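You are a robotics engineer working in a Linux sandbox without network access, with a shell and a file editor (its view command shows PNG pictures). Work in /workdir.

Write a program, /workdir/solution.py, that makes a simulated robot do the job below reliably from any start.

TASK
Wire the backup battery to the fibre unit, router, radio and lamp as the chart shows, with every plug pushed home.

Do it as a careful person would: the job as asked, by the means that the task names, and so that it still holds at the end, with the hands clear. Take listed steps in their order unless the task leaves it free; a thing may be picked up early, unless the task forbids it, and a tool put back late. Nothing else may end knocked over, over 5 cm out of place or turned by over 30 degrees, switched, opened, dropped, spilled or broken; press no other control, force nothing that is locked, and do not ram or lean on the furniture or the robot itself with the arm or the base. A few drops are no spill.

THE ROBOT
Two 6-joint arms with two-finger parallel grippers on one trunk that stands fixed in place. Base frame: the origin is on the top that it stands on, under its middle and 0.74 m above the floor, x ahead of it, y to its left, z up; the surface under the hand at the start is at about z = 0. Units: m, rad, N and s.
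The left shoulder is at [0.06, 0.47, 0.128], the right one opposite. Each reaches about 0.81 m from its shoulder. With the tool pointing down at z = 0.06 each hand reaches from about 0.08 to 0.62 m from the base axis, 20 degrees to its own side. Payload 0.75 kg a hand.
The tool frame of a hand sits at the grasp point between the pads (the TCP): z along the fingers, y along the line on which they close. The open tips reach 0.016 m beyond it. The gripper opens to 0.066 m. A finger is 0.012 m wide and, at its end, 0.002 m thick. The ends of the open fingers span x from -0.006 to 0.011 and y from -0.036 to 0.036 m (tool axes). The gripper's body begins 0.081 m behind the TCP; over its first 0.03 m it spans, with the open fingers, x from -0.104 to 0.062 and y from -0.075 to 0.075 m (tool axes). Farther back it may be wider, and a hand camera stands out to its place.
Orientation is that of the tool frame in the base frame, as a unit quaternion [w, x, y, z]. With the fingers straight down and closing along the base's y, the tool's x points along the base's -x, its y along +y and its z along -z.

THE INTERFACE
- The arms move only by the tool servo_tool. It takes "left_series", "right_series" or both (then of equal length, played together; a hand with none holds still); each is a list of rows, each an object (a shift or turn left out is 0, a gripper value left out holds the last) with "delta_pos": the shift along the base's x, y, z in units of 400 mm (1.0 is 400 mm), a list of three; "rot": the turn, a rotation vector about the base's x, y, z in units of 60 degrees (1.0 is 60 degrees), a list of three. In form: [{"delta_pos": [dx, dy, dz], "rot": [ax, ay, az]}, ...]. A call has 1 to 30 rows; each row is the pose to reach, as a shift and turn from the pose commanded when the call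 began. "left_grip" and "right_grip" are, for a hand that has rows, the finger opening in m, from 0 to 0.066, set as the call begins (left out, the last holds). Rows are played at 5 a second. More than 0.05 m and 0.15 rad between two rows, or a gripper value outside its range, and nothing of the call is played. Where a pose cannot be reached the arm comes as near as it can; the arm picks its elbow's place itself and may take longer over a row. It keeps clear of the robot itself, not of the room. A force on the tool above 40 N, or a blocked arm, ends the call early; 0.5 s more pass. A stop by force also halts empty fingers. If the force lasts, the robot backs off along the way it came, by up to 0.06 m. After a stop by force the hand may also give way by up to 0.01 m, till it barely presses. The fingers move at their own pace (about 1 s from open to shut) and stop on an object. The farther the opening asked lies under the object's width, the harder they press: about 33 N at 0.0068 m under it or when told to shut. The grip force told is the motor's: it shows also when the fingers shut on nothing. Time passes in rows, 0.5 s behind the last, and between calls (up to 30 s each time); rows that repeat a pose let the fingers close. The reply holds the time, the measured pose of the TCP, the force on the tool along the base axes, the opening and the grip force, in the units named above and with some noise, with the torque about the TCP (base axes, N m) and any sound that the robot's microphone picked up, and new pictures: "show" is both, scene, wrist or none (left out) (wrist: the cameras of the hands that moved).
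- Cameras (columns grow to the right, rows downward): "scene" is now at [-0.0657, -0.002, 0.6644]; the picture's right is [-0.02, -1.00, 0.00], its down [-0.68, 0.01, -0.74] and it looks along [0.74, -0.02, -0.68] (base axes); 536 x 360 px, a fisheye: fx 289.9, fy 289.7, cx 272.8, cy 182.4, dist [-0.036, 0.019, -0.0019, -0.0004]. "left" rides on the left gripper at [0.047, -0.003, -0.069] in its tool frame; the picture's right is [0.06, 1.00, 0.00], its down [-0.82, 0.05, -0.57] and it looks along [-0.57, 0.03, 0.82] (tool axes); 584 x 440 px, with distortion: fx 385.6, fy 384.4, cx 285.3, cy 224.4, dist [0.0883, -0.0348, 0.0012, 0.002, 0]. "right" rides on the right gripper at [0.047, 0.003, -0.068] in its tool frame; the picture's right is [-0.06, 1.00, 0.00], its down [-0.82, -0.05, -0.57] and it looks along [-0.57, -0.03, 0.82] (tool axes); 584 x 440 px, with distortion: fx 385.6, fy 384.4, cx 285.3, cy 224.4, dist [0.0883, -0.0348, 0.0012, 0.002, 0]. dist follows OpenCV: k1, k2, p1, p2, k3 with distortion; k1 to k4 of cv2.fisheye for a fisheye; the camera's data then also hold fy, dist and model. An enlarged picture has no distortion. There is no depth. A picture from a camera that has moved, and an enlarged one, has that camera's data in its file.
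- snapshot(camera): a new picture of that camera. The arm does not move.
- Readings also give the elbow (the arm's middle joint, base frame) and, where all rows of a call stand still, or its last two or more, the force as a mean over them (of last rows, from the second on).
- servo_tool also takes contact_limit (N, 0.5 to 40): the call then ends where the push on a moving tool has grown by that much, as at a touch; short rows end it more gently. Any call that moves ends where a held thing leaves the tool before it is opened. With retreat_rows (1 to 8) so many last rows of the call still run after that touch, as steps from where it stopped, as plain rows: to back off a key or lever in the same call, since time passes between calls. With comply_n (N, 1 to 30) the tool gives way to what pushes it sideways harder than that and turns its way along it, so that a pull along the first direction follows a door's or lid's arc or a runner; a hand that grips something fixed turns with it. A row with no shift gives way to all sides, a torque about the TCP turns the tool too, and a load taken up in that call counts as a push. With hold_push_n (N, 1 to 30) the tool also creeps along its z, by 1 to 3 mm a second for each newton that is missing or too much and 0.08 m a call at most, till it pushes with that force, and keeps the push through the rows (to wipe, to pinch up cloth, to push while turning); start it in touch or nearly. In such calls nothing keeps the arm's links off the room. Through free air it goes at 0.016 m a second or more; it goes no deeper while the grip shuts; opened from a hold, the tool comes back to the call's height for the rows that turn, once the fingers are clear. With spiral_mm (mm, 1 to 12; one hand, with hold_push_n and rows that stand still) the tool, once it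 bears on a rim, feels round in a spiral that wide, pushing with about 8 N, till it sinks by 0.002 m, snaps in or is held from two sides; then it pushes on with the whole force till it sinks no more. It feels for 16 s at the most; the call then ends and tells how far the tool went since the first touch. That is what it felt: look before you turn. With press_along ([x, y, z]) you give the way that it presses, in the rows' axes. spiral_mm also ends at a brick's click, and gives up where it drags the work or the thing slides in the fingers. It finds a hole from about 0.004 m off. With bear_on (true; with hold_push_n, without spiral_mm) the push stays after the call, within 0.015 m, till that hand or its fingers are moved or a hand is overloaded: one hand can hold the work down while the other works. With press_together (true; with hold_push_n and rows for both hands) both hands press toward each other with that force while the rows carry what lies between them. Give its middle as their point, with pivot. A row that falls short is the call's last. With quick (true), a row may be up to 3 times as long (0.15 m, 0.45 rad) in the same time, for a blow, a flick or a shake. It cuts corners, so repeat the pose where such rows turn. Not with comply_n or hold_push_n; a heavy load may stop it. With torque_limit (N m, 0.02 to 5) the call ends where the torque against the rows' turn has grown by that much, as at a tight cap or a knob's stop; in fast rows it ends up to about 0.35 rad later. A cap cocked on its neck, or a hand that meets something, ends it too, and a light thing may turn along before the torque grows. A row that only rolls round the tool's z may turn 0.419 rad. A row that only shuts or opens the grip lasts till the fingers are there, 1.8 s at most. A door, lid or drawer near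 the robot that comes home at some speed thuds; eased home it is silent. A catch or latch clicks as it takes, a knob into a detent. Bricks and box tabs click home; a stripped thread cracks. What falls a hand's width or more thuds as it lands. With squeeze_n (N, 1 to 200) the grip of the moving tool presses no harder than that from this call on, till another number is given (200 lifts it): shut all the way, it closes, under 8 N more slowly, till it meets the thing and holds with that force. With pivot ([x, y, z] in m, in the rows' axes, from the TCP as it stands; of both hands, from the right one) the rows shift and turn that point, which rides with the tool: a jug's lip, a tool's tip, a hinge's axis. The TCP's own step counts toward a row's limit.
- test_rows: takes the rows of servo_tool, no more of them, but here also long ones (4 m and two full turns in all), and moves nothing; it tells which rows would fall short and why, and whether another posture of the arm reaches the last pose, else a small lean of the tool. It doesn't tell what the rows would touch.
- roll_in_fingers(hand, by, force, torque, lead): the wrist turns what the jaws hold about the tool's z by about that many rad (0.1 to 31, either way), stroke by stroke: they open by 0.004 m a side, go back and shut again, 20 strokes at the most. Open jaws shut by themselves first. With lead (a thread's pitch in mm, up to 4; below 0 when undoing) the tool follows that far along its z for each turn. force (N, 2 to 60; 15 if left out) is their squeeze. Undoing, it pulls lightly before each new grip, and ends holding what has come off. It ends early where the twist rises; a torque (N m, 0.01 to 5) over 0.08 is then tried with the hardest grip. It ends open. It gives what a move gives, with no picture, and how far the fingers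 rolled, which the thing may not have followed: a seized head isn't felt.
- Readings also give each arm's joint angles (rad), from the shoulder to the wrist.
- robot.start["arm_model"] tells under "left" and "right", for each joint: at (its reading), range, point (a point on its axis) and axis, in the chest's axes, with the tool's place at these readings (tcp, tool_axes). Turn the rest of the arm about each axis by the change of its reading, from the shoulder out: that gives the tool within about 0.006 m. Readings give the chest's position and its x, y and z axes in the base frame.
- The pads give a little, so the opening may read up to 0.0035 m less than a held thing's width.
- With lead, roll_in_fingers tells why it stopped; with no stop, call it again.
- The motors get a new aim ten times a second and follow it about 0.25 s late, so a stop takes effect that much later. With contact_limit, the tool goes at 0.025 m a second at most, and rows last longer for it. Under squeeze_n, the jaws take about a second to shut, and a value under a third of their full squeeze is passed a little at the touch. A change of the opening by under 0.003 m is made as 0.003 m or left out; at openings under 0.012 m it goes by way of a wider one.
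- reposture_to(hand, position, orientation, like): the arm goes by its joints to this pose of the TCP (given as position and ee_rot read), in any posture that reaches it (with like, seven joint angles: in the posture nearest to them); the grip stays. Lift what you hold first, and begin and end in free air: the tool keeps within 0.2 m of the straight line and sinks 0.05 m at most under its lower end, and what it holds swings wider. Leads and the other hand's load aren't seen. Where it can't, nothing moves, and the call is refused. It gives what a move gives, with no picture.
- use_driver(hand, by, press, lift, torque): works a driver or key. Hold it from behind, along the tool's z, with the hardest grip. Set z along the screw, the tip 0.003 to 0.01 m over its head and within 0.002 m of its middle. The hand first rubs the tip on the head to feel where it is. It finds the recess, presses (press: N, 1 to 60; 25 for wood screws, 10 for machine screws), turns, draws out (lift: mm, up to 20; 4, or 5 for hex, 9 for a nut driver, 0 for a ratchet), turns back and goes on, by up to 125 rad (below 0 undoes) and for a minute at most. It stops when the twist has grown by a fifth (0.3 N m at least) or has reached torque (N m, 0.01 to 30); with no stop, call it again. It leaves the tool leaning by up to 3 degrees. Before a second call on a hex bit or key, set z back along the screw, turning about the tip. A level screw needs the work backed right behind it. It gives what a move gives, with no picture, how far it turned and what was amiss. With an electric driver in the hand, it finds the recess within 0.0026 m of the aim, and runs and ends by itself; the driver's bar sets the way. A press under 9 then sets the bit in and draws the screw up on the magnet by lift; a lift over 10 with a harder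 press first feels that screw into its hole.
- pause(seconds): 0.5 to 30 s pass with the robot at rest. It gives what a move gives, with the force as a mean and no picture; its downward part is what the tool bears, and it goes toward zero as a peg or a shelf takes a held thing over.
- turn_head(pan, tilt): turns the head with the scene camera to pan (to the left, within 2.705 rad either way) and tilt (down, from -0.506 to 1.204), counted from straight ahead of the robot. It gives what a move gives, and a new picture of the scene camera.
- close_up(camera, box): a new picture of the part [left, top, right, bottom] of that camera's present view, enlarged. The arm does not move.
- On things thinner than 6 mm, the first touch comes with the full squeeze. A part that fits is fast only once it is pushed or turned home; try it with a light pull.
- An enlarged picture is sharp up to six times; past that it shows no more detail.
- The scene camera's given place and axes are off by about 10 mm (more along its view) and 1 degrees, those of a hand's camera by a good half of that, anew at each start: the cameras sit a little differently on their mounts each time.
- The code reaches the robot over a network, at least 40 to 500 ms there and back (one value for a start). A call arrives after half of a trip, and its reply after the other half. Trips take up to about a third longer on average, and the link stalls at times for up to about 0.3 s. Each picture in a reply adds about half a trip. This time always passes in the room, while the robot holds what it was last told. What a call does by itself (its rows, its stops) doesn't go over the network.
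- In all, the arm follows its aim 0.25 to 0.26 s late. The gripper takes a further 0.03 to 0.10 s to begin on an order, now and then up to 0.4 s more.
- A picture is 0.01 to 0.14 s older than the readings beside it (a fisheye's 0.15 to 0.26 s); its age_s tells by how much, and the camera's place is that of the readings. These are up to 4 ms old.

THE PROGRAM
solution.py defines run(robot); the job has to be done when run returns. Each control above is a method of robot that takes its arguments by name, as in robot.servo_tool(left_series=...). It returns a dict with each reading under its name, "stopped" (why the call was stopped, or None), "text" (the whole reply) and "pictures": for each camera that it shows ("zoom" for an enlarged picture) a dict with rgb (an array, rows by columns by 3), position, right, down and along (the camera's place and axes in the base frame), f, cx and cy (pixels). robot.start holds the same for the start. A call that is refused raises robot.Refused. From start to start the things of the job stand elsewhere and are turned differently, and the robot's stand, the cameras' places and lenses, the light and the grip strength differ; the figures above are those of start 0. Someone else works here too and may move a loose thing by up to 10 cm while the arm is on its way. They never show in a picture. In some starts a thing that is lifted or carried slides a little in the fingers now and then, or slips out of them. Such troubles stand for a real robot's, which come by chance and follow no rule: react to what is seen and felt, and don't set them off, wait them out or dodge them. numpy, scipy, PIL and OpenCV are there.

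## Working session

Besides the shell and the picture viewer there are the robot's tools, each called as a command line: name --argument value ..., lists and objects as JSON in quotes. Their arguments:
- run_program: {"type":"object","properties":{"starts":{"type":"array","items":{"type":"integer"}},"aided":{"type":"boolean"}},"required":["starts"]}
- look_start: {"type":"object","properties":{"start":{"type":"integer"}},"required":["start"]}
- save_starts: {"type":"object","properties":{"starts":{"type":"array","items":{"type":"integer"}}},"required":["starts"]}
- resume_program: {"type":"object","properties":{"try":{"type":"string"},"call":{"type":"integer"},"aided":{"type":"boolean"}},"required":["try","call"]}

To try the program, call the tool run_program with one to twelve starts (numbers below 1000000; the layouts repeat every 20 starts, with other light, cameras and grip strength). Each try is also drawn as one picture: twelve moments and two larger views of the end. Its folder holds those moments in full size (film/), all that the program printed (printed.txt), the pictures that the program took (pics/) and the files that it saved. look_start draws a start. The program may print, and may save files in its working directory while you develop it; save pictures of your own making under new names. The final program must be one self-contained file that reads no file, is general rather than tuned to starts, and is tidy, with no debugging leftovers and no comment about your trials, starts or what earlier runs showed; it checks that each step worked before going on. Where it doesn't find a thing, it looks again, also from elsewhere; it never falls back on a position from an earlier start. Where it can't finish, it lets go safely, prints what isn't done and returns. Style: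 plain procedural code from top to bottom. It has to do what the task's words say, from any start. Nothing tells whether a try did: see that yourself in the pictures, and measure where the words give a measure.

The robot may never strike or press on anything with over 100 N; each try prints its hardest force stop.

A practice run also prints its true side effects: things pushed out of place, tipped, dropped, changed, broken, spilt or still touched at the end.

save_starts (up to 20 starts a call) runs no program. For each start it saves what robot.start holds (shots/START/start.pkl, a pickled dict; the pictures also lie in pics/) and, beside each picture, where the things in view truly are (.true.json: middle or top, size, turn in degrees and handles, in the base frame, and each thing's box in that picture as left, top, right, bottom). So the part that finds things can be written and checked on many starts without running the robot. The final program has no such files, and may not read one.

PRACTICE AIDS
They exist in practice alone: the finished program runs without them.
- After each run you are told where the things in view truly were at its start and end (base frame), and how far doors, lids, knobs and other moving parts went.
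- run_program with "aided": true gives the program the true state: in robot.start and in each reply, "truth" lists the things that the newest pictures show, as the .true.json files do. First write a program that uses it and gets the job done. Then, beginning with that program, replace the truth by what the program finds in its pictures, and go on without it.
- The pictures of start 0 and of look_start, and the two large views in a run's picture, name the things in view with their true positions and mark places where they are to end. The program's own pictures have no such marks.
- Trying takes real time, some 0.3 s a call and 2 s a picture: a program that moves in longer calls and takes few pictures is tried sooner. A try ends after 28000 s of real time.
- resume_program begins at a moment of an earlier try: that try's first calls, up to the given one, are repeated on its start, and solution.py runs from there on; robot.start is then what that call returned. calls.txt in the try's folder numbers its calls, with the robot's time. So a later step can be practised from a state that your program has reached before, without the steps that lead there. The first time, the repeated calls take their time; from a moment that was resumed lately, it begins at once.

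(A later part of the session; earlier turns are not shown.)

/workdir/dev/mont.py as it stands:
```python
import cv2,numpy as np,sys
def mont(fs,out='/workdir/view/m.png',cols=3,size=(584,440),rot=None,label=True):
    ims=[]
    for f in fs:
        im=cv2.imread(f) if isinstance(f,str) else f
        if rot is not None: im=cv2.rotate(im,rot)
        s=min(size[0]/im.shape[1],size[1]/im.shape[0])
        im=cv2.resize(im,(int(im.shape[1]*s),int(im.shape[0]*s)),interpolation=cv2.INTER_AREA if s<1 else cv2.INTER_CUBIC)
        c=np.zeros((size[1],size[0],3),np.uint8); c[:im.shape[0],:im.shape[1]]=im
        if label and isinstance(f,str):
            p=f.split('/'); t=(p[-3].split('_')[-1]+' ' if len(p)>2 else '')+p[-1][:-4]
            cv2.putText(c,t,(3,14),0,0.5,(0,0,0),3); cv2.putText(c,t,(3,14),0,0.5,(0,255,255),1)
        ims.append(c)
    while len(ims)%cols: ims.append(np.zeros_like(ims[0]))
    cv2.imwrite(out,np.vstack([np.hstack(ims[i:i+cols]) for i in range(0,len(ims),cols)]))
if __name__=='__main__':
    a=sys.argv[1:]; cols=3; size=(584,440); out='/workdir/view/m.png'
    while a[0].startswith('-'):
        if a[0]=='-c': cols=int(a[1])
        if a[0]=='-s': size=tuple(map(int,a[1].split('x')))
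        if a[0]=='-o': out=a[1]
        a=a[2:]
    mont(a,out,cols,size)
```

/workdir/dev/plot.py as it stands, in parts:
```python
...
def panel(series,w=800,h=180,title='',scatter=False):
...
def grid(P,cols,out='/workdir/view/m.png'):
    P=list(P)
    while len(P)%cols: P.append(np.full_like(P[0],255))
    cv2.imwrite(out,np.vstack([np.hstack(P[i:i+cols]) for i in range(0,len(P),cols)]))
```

run_program --starts '[0]'

```text
start 0: the program ran to its end; ended at 53 s after 60 calls; force stops 0; side effects: none; picture: runs/008_start0/film.png
truly, at the start (base frame, m): yellow lead middle [0.447, -0.094, 0.003]; yellow round plug middle [0.478, 0.149, 0.006], turned 7.0 degrees; yellow round plug middle [0.386, -0.333, 0.006], turned 170.0 degrees; blue lead middle [0.4, -0.004, 0.004]; blue round plug middle [0.407, 0.242, 0.006], turned 3.0 degrees; blue round plug middle [0.424, -0.248, 0.006], turned -162.0 degrees; white lead middle [0.516, -0.017, 0.003]; white flat plug middle [0.485, -0.26, 0.005], turned 173.0 degrees; white small flat plug middle [0.548, 0.226, 0.005], turned -7.0 degrees; orange lead middle [0.457, 0.096, 0.003]; orange flat plug middle [0.377, -0.128, 0.005], turned 148.0 degrees
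truly, at the end (base frame, m): yellow lead middle [0.447, -0.094, 0.003]; yellow round plug middle [0.478, 0.149, 0.006], turned 7.0 degrees; yellow round plug middle [0.386, -0.333, 0.006], turned 170.0 degrees; blue lead middle [0.4, -0.004, 0.004]; blue round plug middle [0.407, 0.242, 0.006], turned 3.0 degrees; blue round plug middle [0.424, -0.248, 0.006], turned -162.0 degrees; white lead middle [0.516, -0.017, 0.003]; white flat plug middle [0.485, -0.26, 0.005], turned 173.0 degrees; white small flat plug middle [0.548, 0.226, 0.005], turned -7.0 degrees; orange lead middle [0.457, 0.096, 0.003]; orange flat plug middle [0.377, -0.128, 0.005], turned 148.0 degrees
go right t 3.6 p [ 420.8 -329.2  189.9] cmd-p [-0.8 -0.8 10.1] rot [ 0.7 -1.4  0.2] F [11.8, 5.0, 2.6] M [-0.18, 0.21, 0.04] op 0.066 0.1  
go left t 7.2 p [430.5 328.3 189.5] cmd-p [-0.5  1.7 10.5] rot [-0.7 -1.6  0.1] F [9.5, -4.6, 2.6] M [0.04, 0.11, -0.02] op 0.066 0.1
```

```bash
cd /workdir; python3 dev/mont.py -c 6 -s 310x234 $(ls runs/008_start0/pics/*.png | grep -v 000_ )
```

```text
(no output)
```

View /workdir/view/m.png

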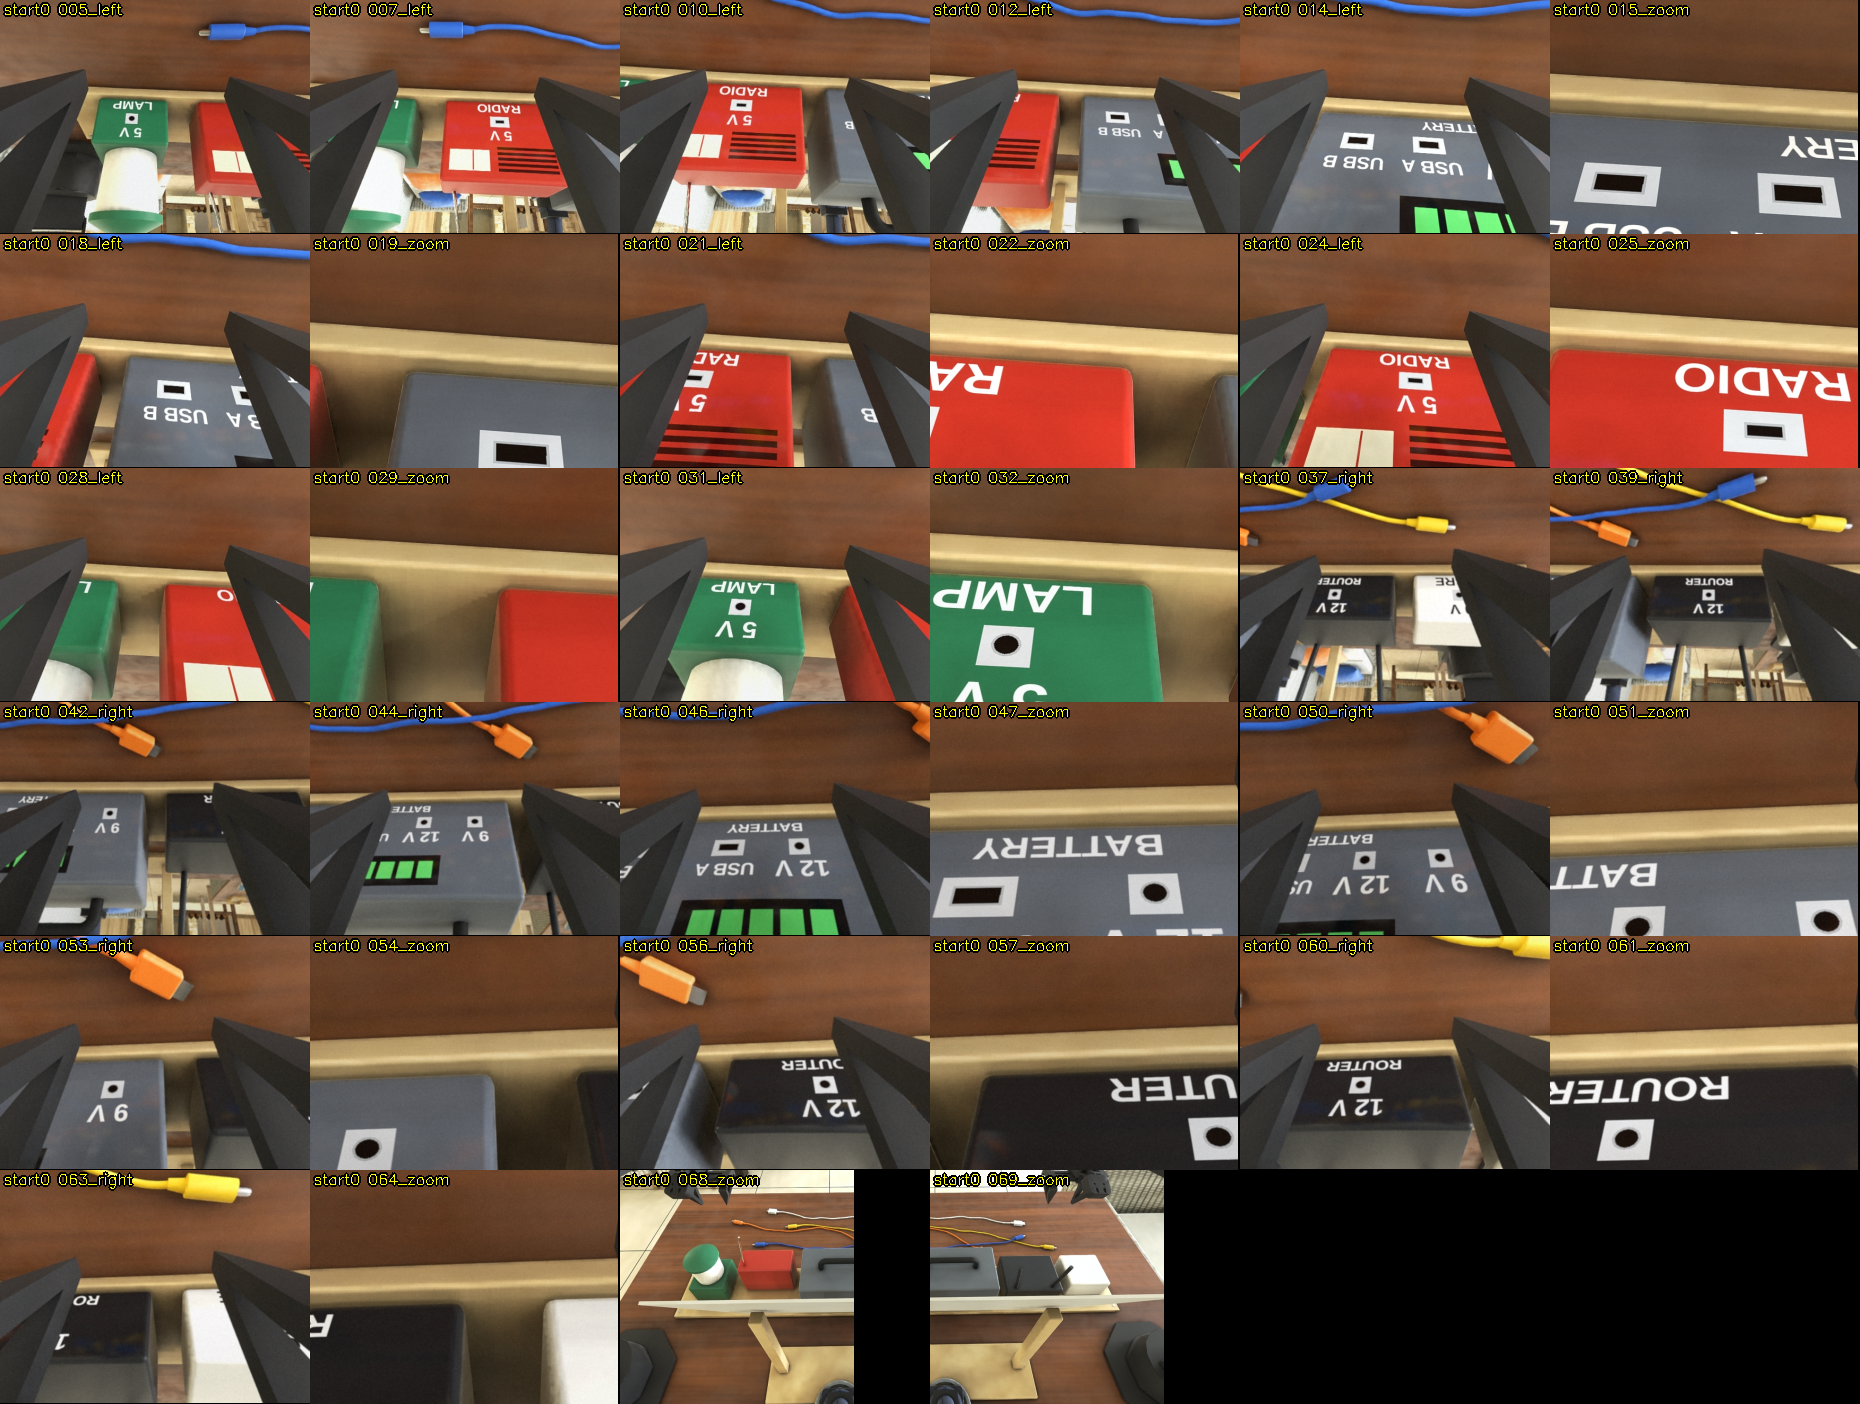

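```bash
cd /workdir/dev; cat > cam.py <<'EOF'
import numpy as np, cv2, json, glob
from scipy.spatial.transform import Rotation as Ro
def rv(v): return Ro.from_rotvec(v).as_matrix()
def lg(R): return Ro.from_matrix(R).as_rotvec()
def load(f):
    d=json.load(open(f[:-4]+'.json')); d={k:(np.array(v) if isinstance(v,list) else v) for k,v in d.items()}
    d['rgb']=cv2.imread(f)[:,:,::-1].copy(); d['file']=f
    u,_,vt=np.linalg.svd(np.c_[d['right'],d['down'],d['along']]); d['R']=u@vt; d['p']=d['position']
    return d
def K(c): return np.array([[c['f'],0,c['cx']],[0,c.get('fy',c['f']),c['cy']],[0,0,1.]])
def norm(c,px):
    px=np.asarray(px,float).reshape(-1,1,2)
    if c.get('model')=='fisheye': return cv2.fisheye.undistortPoints(px,K(c),np.array(c['dist'],float)).reshape(-1,2)
    return cv2.undistortPoints(px,K(c),np.array(c.get('dist',np.zeros(5)),float)).reshape(-1,2)
def topix(c,X):
    X=np.asarray(X,float); sh=X.shape[:-1]; X=X.reshape(-1,3); z=np.maximum(X[:,2],1e-4); x=X[:,0]/z; y=X[:,1]/z; r2=x*x+y*y
    if c.get('model')=='fisheye':
        k=c['dist']; r=np.sqrt(r2)+1e-12; t=np.arctan(r); s=t*(1+k[0]*t**2+k[1]*t**4+k[2]*t**6+k[3]*t**8)/r; x=x*s;y=y*s
    elif 'dist' in c:
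        k1,k2,p1,p2,k3=c['dist']; r2=np.minimum(r2,1.5); s=1+k1*r2+k2*r2*r2+k3*r2**3
        x,y=x*s+2*p1*x*y+p2*(r2+2*x*x),y*s+p1*(r2+2*y*y)+2*p2*x*y
    return np.c_[c['f']*x+c['cx'],c.get('fy',c['f'])*y+c['cy']].reshape(sh+(2,))
def proj(c,X): return topix(c,(np.asarray(X)-c['p'])@c['R'])
def rays(c,px):
    n=norm(c,px); d=np.c_[n,np.ones(len(n))]@c['R'].T; return d/np.linalg.norm(d,axis=1)[:,None]
def onplane(c,px,o,n):
    d=rays(c,px); n=np.array(n,float); return c['p']+d*(((np.array(o)-c['p'])@n)/(d@n))[:,None]
def ortho(c,o,u,v,w,h,res):
    g=np.array(o)+np.arange(w)[None,:,None]*res*np.array(u,float)+np.arange(h)[:,None,None]*res*np.array(v,float)
    m=proj(c,g).astype(np.float32); return cv2.remap(c['rgb'],m[...,0],m[...,1],cv2.INTER_CUBIC)
EOF
cat > ba.py <<'EOF'
from cam import *
import pickle
from scipy.optimize import least_squares
from scipy.sparse import lil_matrix
np.set_printoptions(precision=1,suppress=True,linewidth=200)
fs=[f for f in sorted(glob.glob('/workdir/runs/008_start0/pics/*.png')) if '000_' not in f and 'zoom' not in f]
C=[load(f) for f in fs]
sift=cv2.SIFT_create(contrastThreshold=0.01)
for c in C:
    h=c['file'].split('_')[-1][:-4]
    m=np.full((440,584),255,np.uint8)
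    P={'left':[[(0,170),(165,122),(175,175),(70,440),(0,440)],[(584,180),(430,135),(412,185),(510,440),(584,440)]],'right':[[(0,215),(150,155),(165,200),(65,440),(0,440)],[(584,190),(400,142),(392,185),(510,440),(584,440)]]}[h]
    for p in P: cv2.fillPoly(m,[np.array(p)],0)
    g=cv2.cvtColor(c['rgb'],cv2.COLOR_RGB2GRAY)
    k,d=sift.detectAndCompute(g,m); c['n']=norm(c,[a.pt for a in k]); c['d']=d; c['hand']=h
par={}
def find(a):
    while par.setdefault(a,a)!=a: a=par[a]
    return a
bf=cv2.BFMatcher()
for i in range(len(C)):
  for j in range(i):
    if np.linalg.norm(C[i]['p']-C[j]['p'])>0.17: continue
    M=[a for a,b in bf.knnMatch(C[i]['d'],C[j]['d'],k=2) if a.distance<0.75*b.distance]
    ok=[]
    for m in M:
        a=C[i]['R']@np.r_[C[i]['n'][m.queryIdx],1]; b=C[j]['R']@np.r_[C[j]['n'][m.trainIdx],1]
        t=np.linalg.lstsq(np.c_[a,-b],C[j]['p']-C[i]['p'],rcond=None)[0]; X=C[i]['p']+a*t[0]
        if t.min()>0.04 and np.linalg.norm(X-C[j]['p']-b*t[1])<0.02 and 0.2<X[0]<0.5 and -0.03<X[2]<0.2: ok.append(m)
    if len(ok)<10: continue
    A=np.array([C[i]['n'][m.queryIdx] for m in ok]);B=np.array([C[j]['n'][m.trainIdx] for m in ok])
    E,inl=cv2.findEssentialMat(A,B,np.eye(3),cv2.RANSAC,0.999,1.0/385)
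    if inl is None or inl.sum()<9: continue
    for m,f in zip(ok,inl.ravel()):
        if f: par[find((i,m.queryIdx))]=find((j,m.trainIdx))
T={}
for a in list(par): T.setdefault(find(a),[]).append(a)
T=[t for t in T.values() if len(t)>=2 and len(set(a[0] for a in t))==len(t)]
def tri(t):
    A=np.zeros((3,3));b=np.zeros(3)
    for i,k in t:
        d=C[i]['R']@np.r_[C[i]['n'][k],1]; d/=np.linalg.norm(d); P=np.eye(3)-np.outer(d,d); A+=P;b+=P@C[i]['p']
    return np.linalg.solve(A+1e-9*np.eye(3),b)
X=np.array([tri(t) for t in T]); print(len(T))
for rnd in range(3):
    ci=np.array([a[0] for t in T for a in t]); pi=np.array([n for n,t in enumerate(T) for a in t]); ob=np.array([C[a[0]]['n'][a[1]] for t in T for a in t])
    n=len(C); R0=np.array([c['R'] for c in C]); P0=np.array([c['p'] for c in C])
    nb=[i for i in range(n-1) if C[i]['hand']==C[i+1]['hand']]
    def res(x):
        d=x[:6*n].reshape(n,6); R=Ro.from_rotvec(d[:,:3]).as_matrix()@R0; P=P0+d[:,3:]; Y=x[6*n:].reshape(-1,3)
        c=np.einsum('nji,nj->ni',R[ci],Y[pi]-P[ci]); e=(c[:,:2]/c[:,2:]-ob)*385/0.4
        e=e/np.sqrt(1+np.abs(e)/2)
        return np.r_[e.ravel(),(d/np.array([.05]*3+[.008]*3)).ravel(),((d[nb]-d[np.array(nb)+1])/np.array([.01]*3+[.002]*3)).ravel()]
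    S=lil_matrix((2*len(ci)+6*n+6*len(nb),6*n+3*len(T)),dtype=int)
    for k in range(len(ci)):
        S[2*k:2*k+2,6*ci[k]:6*ci[k]+6]=1; S[2*k:2*k+2,6*n+3*pi[k]:6*n+3*pi[k]+3]=1
    for k in range(6*n): S[2*len(ci)+k,k]=1
    for a,i in enumerate(nb):
        for k in range(6): S[2*len(ci)+6*n+6*a+k,[6*i+k,6*i+6+k]]=1
    x0=np.r_[np.zeros(6*n) if rnd==0 else d.ravel(),X.ravel()]
    from scipy.optimize._numdiff import approx_derivative, group_columns
    from scipy.sparse.linalg import spsolve; from scipy.sparse import identity,diags
    g=group_columns(S); x=x0; lam=1e-2
    for it in range(40):
        r=res(x); J=approx_derivative(res,x,method='2-point',sparsity=(S,g),abs_step=1e-7).tocsc(); H=(J.T@J).tocsc()
        for t in range(8):
            dx=-spsolve((H+lam*diags(H.diagonal()+1e-3)).tocsc(),J.T@r)
            if (res(x+dx)**2).sum()<(r**2).sum(): x=x+dx; lam/=4; break
            lam*=5
    d=x[:6*n].reshape(n,6); X=x[6*n:].reshape(-1,3); e=np.abs(res(x)[:2*len(ci)].reshape(-1,2)).max(1)
    bad=set(pi[e>2]); print('med',np.median(e),len(bad))
    keep=[k for k in range(len(T)) if k not in bad]; T=[T[k] for k in keep]; X=X[keep]
for c,dd in zip(C,d):
    print(c['file'][-13:],np.degrees(dd[:3]),dd[3:]*1000,(ci==[id(a) for a in C].index(id(c))).sum()); c['R']=rv(dd[:3])@c['R']; c['p']=c['p']+dd[3:]
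pickle.dump((C,X,T),open('ba.pkl','wb'))
from plot import *
N=np.array([len(t) for t in T]); Y=X[N>=3]; Y=Y[(Y[:,0]>0.2)&(Y[:,0]<0.5)&(Y[:,2]>-0.03)&(Y[:,2]<0.2)]
grid([panel([(Y[:,1]*1e3,Y[:,0]*1e3)],1600,450,'y-x',True),panel([(Y[:,1]*1e3,Y[:,2]*1e3)],1600,400,'y-z',True),panel([(Y[:,0]*1e3,Y[:,2]*1e3)],1600,400,'x-z',True)],1)
EOF
time python3 ba.py
```

```text
520
med 0.42784399872228795 52
med 0.3184121098497421 5
med 0.32243251084191504 1
/005_left.png [-0.3  2.7 -1.1] [4.8 2.5 0. ] 74
/007_left.png [-0.5  2.7 -0.8] [ 4.8  3.3 -0.8] 67
/010_left.png [-0.3  2.7 -1. ] [ 5.5  4.1 -0.6] 68
/012_left.png [ 0.4  3.1 -1.1] [ 5.   4.8 -4.7] 21
/014_left.png [ 0.5  2.3 -0.9] [ 5.   5.5 -2.4] 15
/018_left.png [ 0.5  2.  -0.7] [ 3.4  5.6 -2.6] 18
/021_left.png [ 0.2  1.9 -0.5] [ 2.4  4.8 -0.6] 39
/024_left.png [ 0.2  2.2 -0.3] [ 2.1  4.7 -1.5] 64
/028_left.png [ 0.2  2.  -0.3] [ 2.   4.7 -0.5] 3
/031_left.png [ 0.4  1.8 -0.4] [ 1.8  5.1 -0. ] 65
037_right.png [ 2.9 -1.4  0.4] [-2.1  0.5  5. ] 89
039_right.png [ 2.8 -1.2  0.9] [-2.1 -0.3  5.2] 104
042_right.png [ 2.3 -1.5  1. ] [-3.3 -2.   4.5] 50
044_right.png [ 1.8 -1.3  1.1] [-5.  -3.9  2.2] 96
046_right.png [ 1.5 -1.8  0.8] [-4.8 -6.9  0.4] 73
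050_right.png [ 1.4 -1.3  0.5] [-2.5 -5.4  1.4] 98
053_right.png [ 1.7 -1.2  0.3] [-2.2 -4.5  1.5] 29
056_right.png [ 1.9 -1.  -0.3] [-1.8 -3.7  1.4] 67
060_right.png [ 1.9 -0.8 -0.4] [-0.4 -2.6  2.1] 75
063_right.png [ 2.5 -1.4 -0.8] [-1.8 -2.7  2.7] 22
real	0m3.994s
user	0m4.283s
sys	0m0.250s
```

View /workdir/view/m.png

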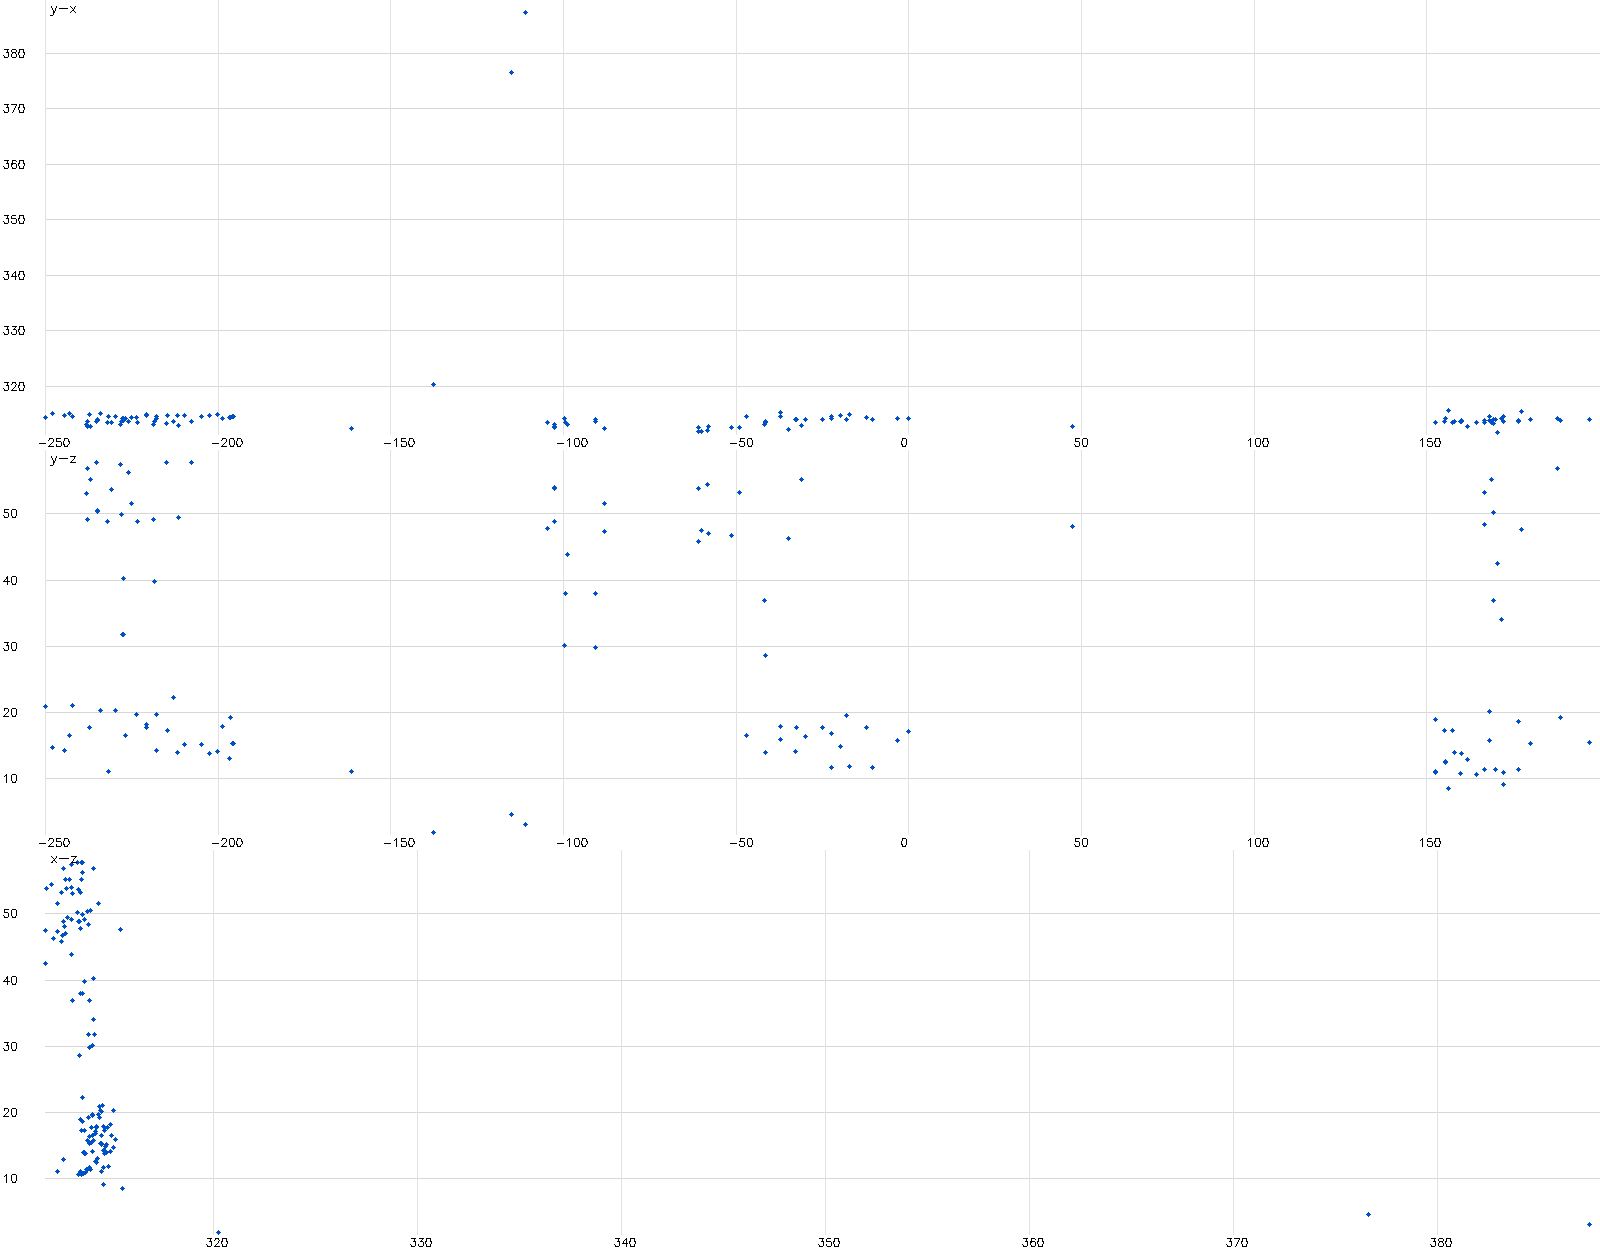

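```bash
cd /workdir/dev; cat > a3.py <<'EOF'
from cam import *
import pickle
C,X,T=pickle.load(open('ba.pkl','rb'))
def draw(c,y0,w=0.3,res=0.00033):
    W=int(w/res);H=int(0.15/res)
    im=ortho(c,(0.314,y0,0.145),(0,1,0),(0,0,-1),W,H,res)[:,:,::-1].copy()
    for y in np.arange(np.ceil(y0*100),(y0+w)*100):
        u=int((y/100-y0)/res); cv2.line(im,(u,H-8),(u,H),(0,255,255)); 
        if y%2==0: cv2.putText(im,'%d'%(y*10),(u-12,H-10),0,0.35,(0,255,255))
    for z in range(0,15):
        v=int((0.145-z/100)/res); cv2.line(im,(0,v),(8,v),(0,255,255)); cv2.putText(im,'%d'%(z*10),(10,v+4),0,0.35,(0,255,255))
    return im
D={c['file'][-13:].strip('/')[:3]:c for c in C}
cv2.imwrite('/workdir/view/m.png',np.vstack([np.hstack([draw(D['037'],-0.43),draw(D['039'],-0.36)]),np.hstack([draw(D['044'],-0.2),draw(D['012'],-0.05)]),np.hstack([draw(D['007'],0.05),draw(D['005'],0.13)])]))
EOF
python3 a3.py
```

```text
(no output)
```

View /workdir/view/m.png

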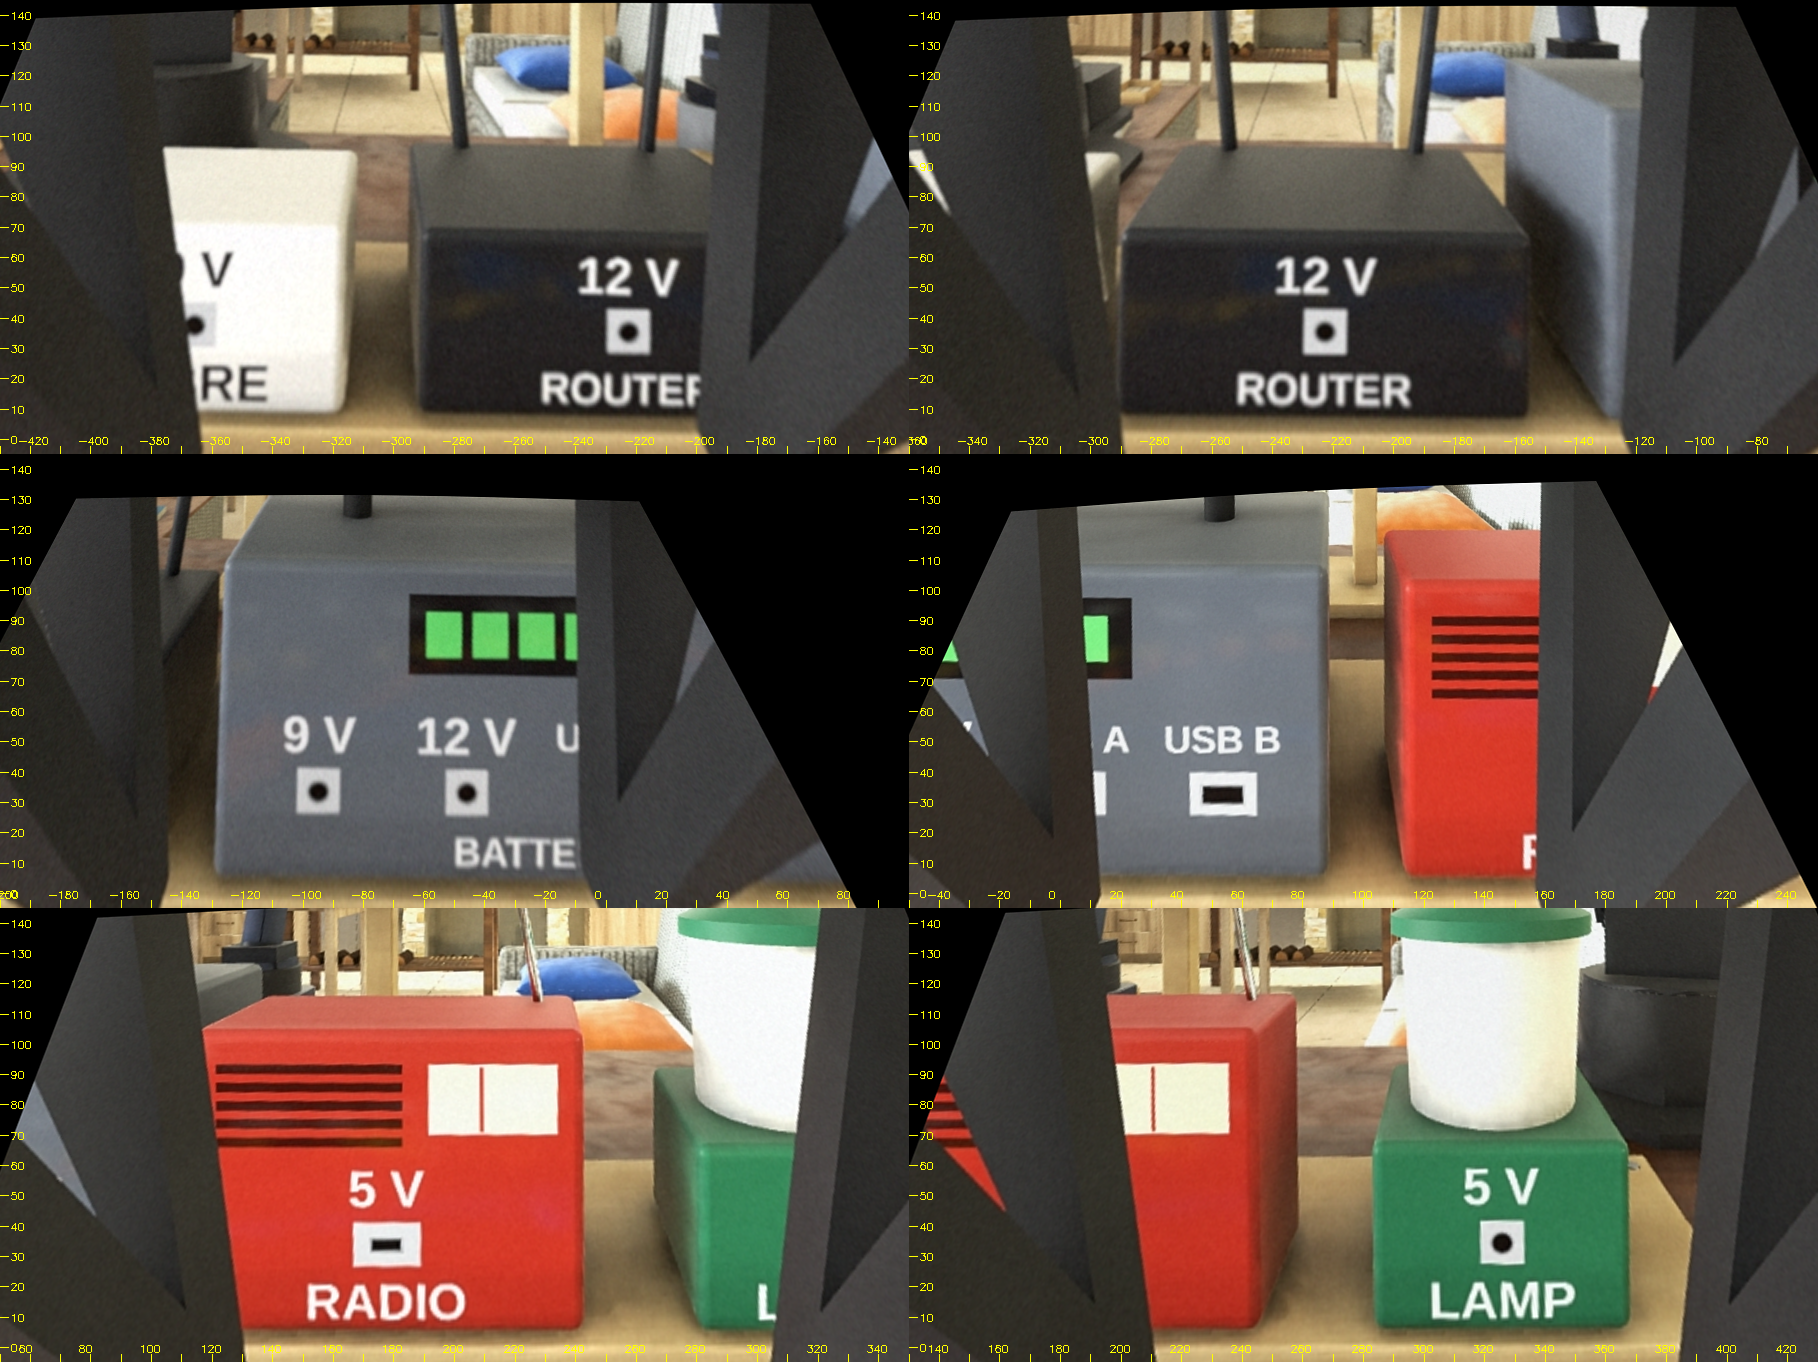

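```bash
cd /workdir/dev; cat > a4.py <<'EOF'
from cam import *
ims=[]
for s in range(10):
    c=load(f'/workdir/shots/{s}/pics/000_scene.png'); res=0.0012
    im=ortho(c,(0.62,0.52,0.105),(0,-1,0),(-1,0,0),866,380,res)[:,:,::-1].copy()
    for y in range(-5,6):
        u=int((0.52-y/10)/res); cv2.line(im,(u,0),(u,380),(0,255,255) if y==0 else (0,120,120)); cv2.putText(im,str(y),(u,12),0,0.4,(0,255,255))
    for x in (0.25,0.3,0.35):
        v=int((0.62-x)/res); cv2.line(im,(0,v),(866,v),(0,120,120)); cv2.putText(im,str(x),(0,v),0,0.4,(0,255,255))
    cv2.putText(im,'s%d'%s,(5,140),0,0.7,(255,255,255),2)
    ims.append(im[110:])
    T={}
    for k in ('scene','left','right'):
        for t in json.load(open(f'/workdir/shots/{s}/pics/000_{k}.true.json'))['things']:
            if 'plug' in t['name']: T[(t['name'],tuple(t['centre'][:2]))]=t
    print(s,'; '.join('%s %s %d %s'%(n[0].replace(' plug',''),n[1],t['yaw'],t['size'][2]) for n,t in sorted(T.items())))
cv2.imwrite('/workdir/view/m.png',np.vstack([np.hstack(ims[i:i+2]) for i in range(0,10,2)]))
EOF
python3 a4.py
```

```text
0 blue round (0.407, 0.242) 3 0.048; blue round (0.424, -0.248) -162 0.048; orange flat (0.377, -0.128) 148 0.047; white flat (0.485, -0.26) 173 0.047; white small flat (0.548, 0.226) -7 0.044; yellow round (0.386, -0.333) 170 0.048; yellow round (0.478, 0.149) 7 0.048
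1 blue round (0.391, -0.109) 172 0.048; blue round (0.458, 0.378) -8 0.048; orange flat (0.477, -0.303) -179 0.047; orange round (0.367, 0.168) 20 0.048; white flat (0.423, -0.055) 164 0.047; white small flat (0.516, 0.419) -9 0.044; yellow round (0.352, -0.13) 178 0.048; yellow round (0.373, 0.361) -2 0.048
2 blue round (0.385, -0.208) 152 0.048; orange flat (0.496, -0.379) 180 0.047; white flat (0.547, -0.301) 177 0.047; white small flat (0.573, 0.189) -3 0.044; yellow round (0.351, -0.249) 171 0.048; yellow round (0.445, 0.232) -14 0.048
3 blue round (0.504, -0.125) 172 0.048; blue round (0.542, 0.364) -5 0.048; orange flat (0.468, -0.141) -175 0.047; orange round (0.427, 0.348) 5 0.048; white flat (0.428, -0.321) 163 0.047; white small flat (0.576, 0.135) -22 0.044; yellow round (0.381, 0.201) 11 0.048
4 blue round (0.458, -0.24) 174 0.048; blue round (0.578, 0.229) -31 0.048; orange flat (0.378, -0.128) -160 0.047; orange round (0.324, 0.356) -4 0.048; white flat (0.523, -0.201) 165 0.047; white small flat (0.531, 0.268) -13 0.044; yellow round (0.315, -0.199) 165 0.048; yellow round (0.351, 0.283) -8 0.048
5 blue round (0.341, 0.13) -3 0.048; blue round (0.44, -0.325) 173 0.048; orange flat (0.332, -0.239) 176 0.047; orange round (0.361, 0.251) 10 0.048; white flat (0.498, -0.235) -177 0.047; white small flat (0.471, 0.254) 3 0.044; yellow round (0.379, -0.325) 175 0.048; yellow round (0.427, 0.163) -6 0.048
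6 blue round (0.442, -0.293) 174 0.048; blue round (0.494, 0.196) -6 0.048; orange flat (0.444, -0.105) -173 0.047; orange round (0.384, 0.382) 7 0.048; white flat (0.565, -0.159) -176 0.047; white small flat (0.536, 0.33) 4 0.044; yellow round (0.364, -0.267) 174 0.048; yellow round (0.417, 0.222) -1 0.048
7 blue round (0.387, 0.231) 31 0.048; blue round (0.54, -0.235) -166 0.048; orange flat (0.496, -0.058) -169 0.047; orange round (0.405, 0.425) 11 0.048; white flat (0.559, -0.167) 179 0.047; white small flat (0.566, 0.322) -1 0.044; yellow round (0.376, 0.206) 13 0.048; yellow round (0.455, -0.279) -171 0.048
8 blue round (0.392, -0.337) 176 0.048; blue round (0.426, 0.153) -4 0.048; orange flat (0.422, -0.06) 155 0.047; orange round (0.489, 0.401) 9 0.048; white flat (0.534, -0.261) -168 0.047; white small flat (0.435, 0.216) 8 0.044; yellow round (0.35, -0.3) 178 0.048; yellow round (0.369, 0.192) -2 0.048
9 blue round (0.35, -0.107) 168 0.048; blue round (0.433, 0.377) -9 0.048; orange flat (0.493, -0.27) -174 0.047; orange round (0.43, 0.217) 12 0.048; white flat (0.574, -0.139) -151 0.047; white small flat (0.393, 0.305) 13 0.044; yellow round (0.348, -0.325) 178 0.048; yellow round (0.368, 0.166) -2 0.048
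```

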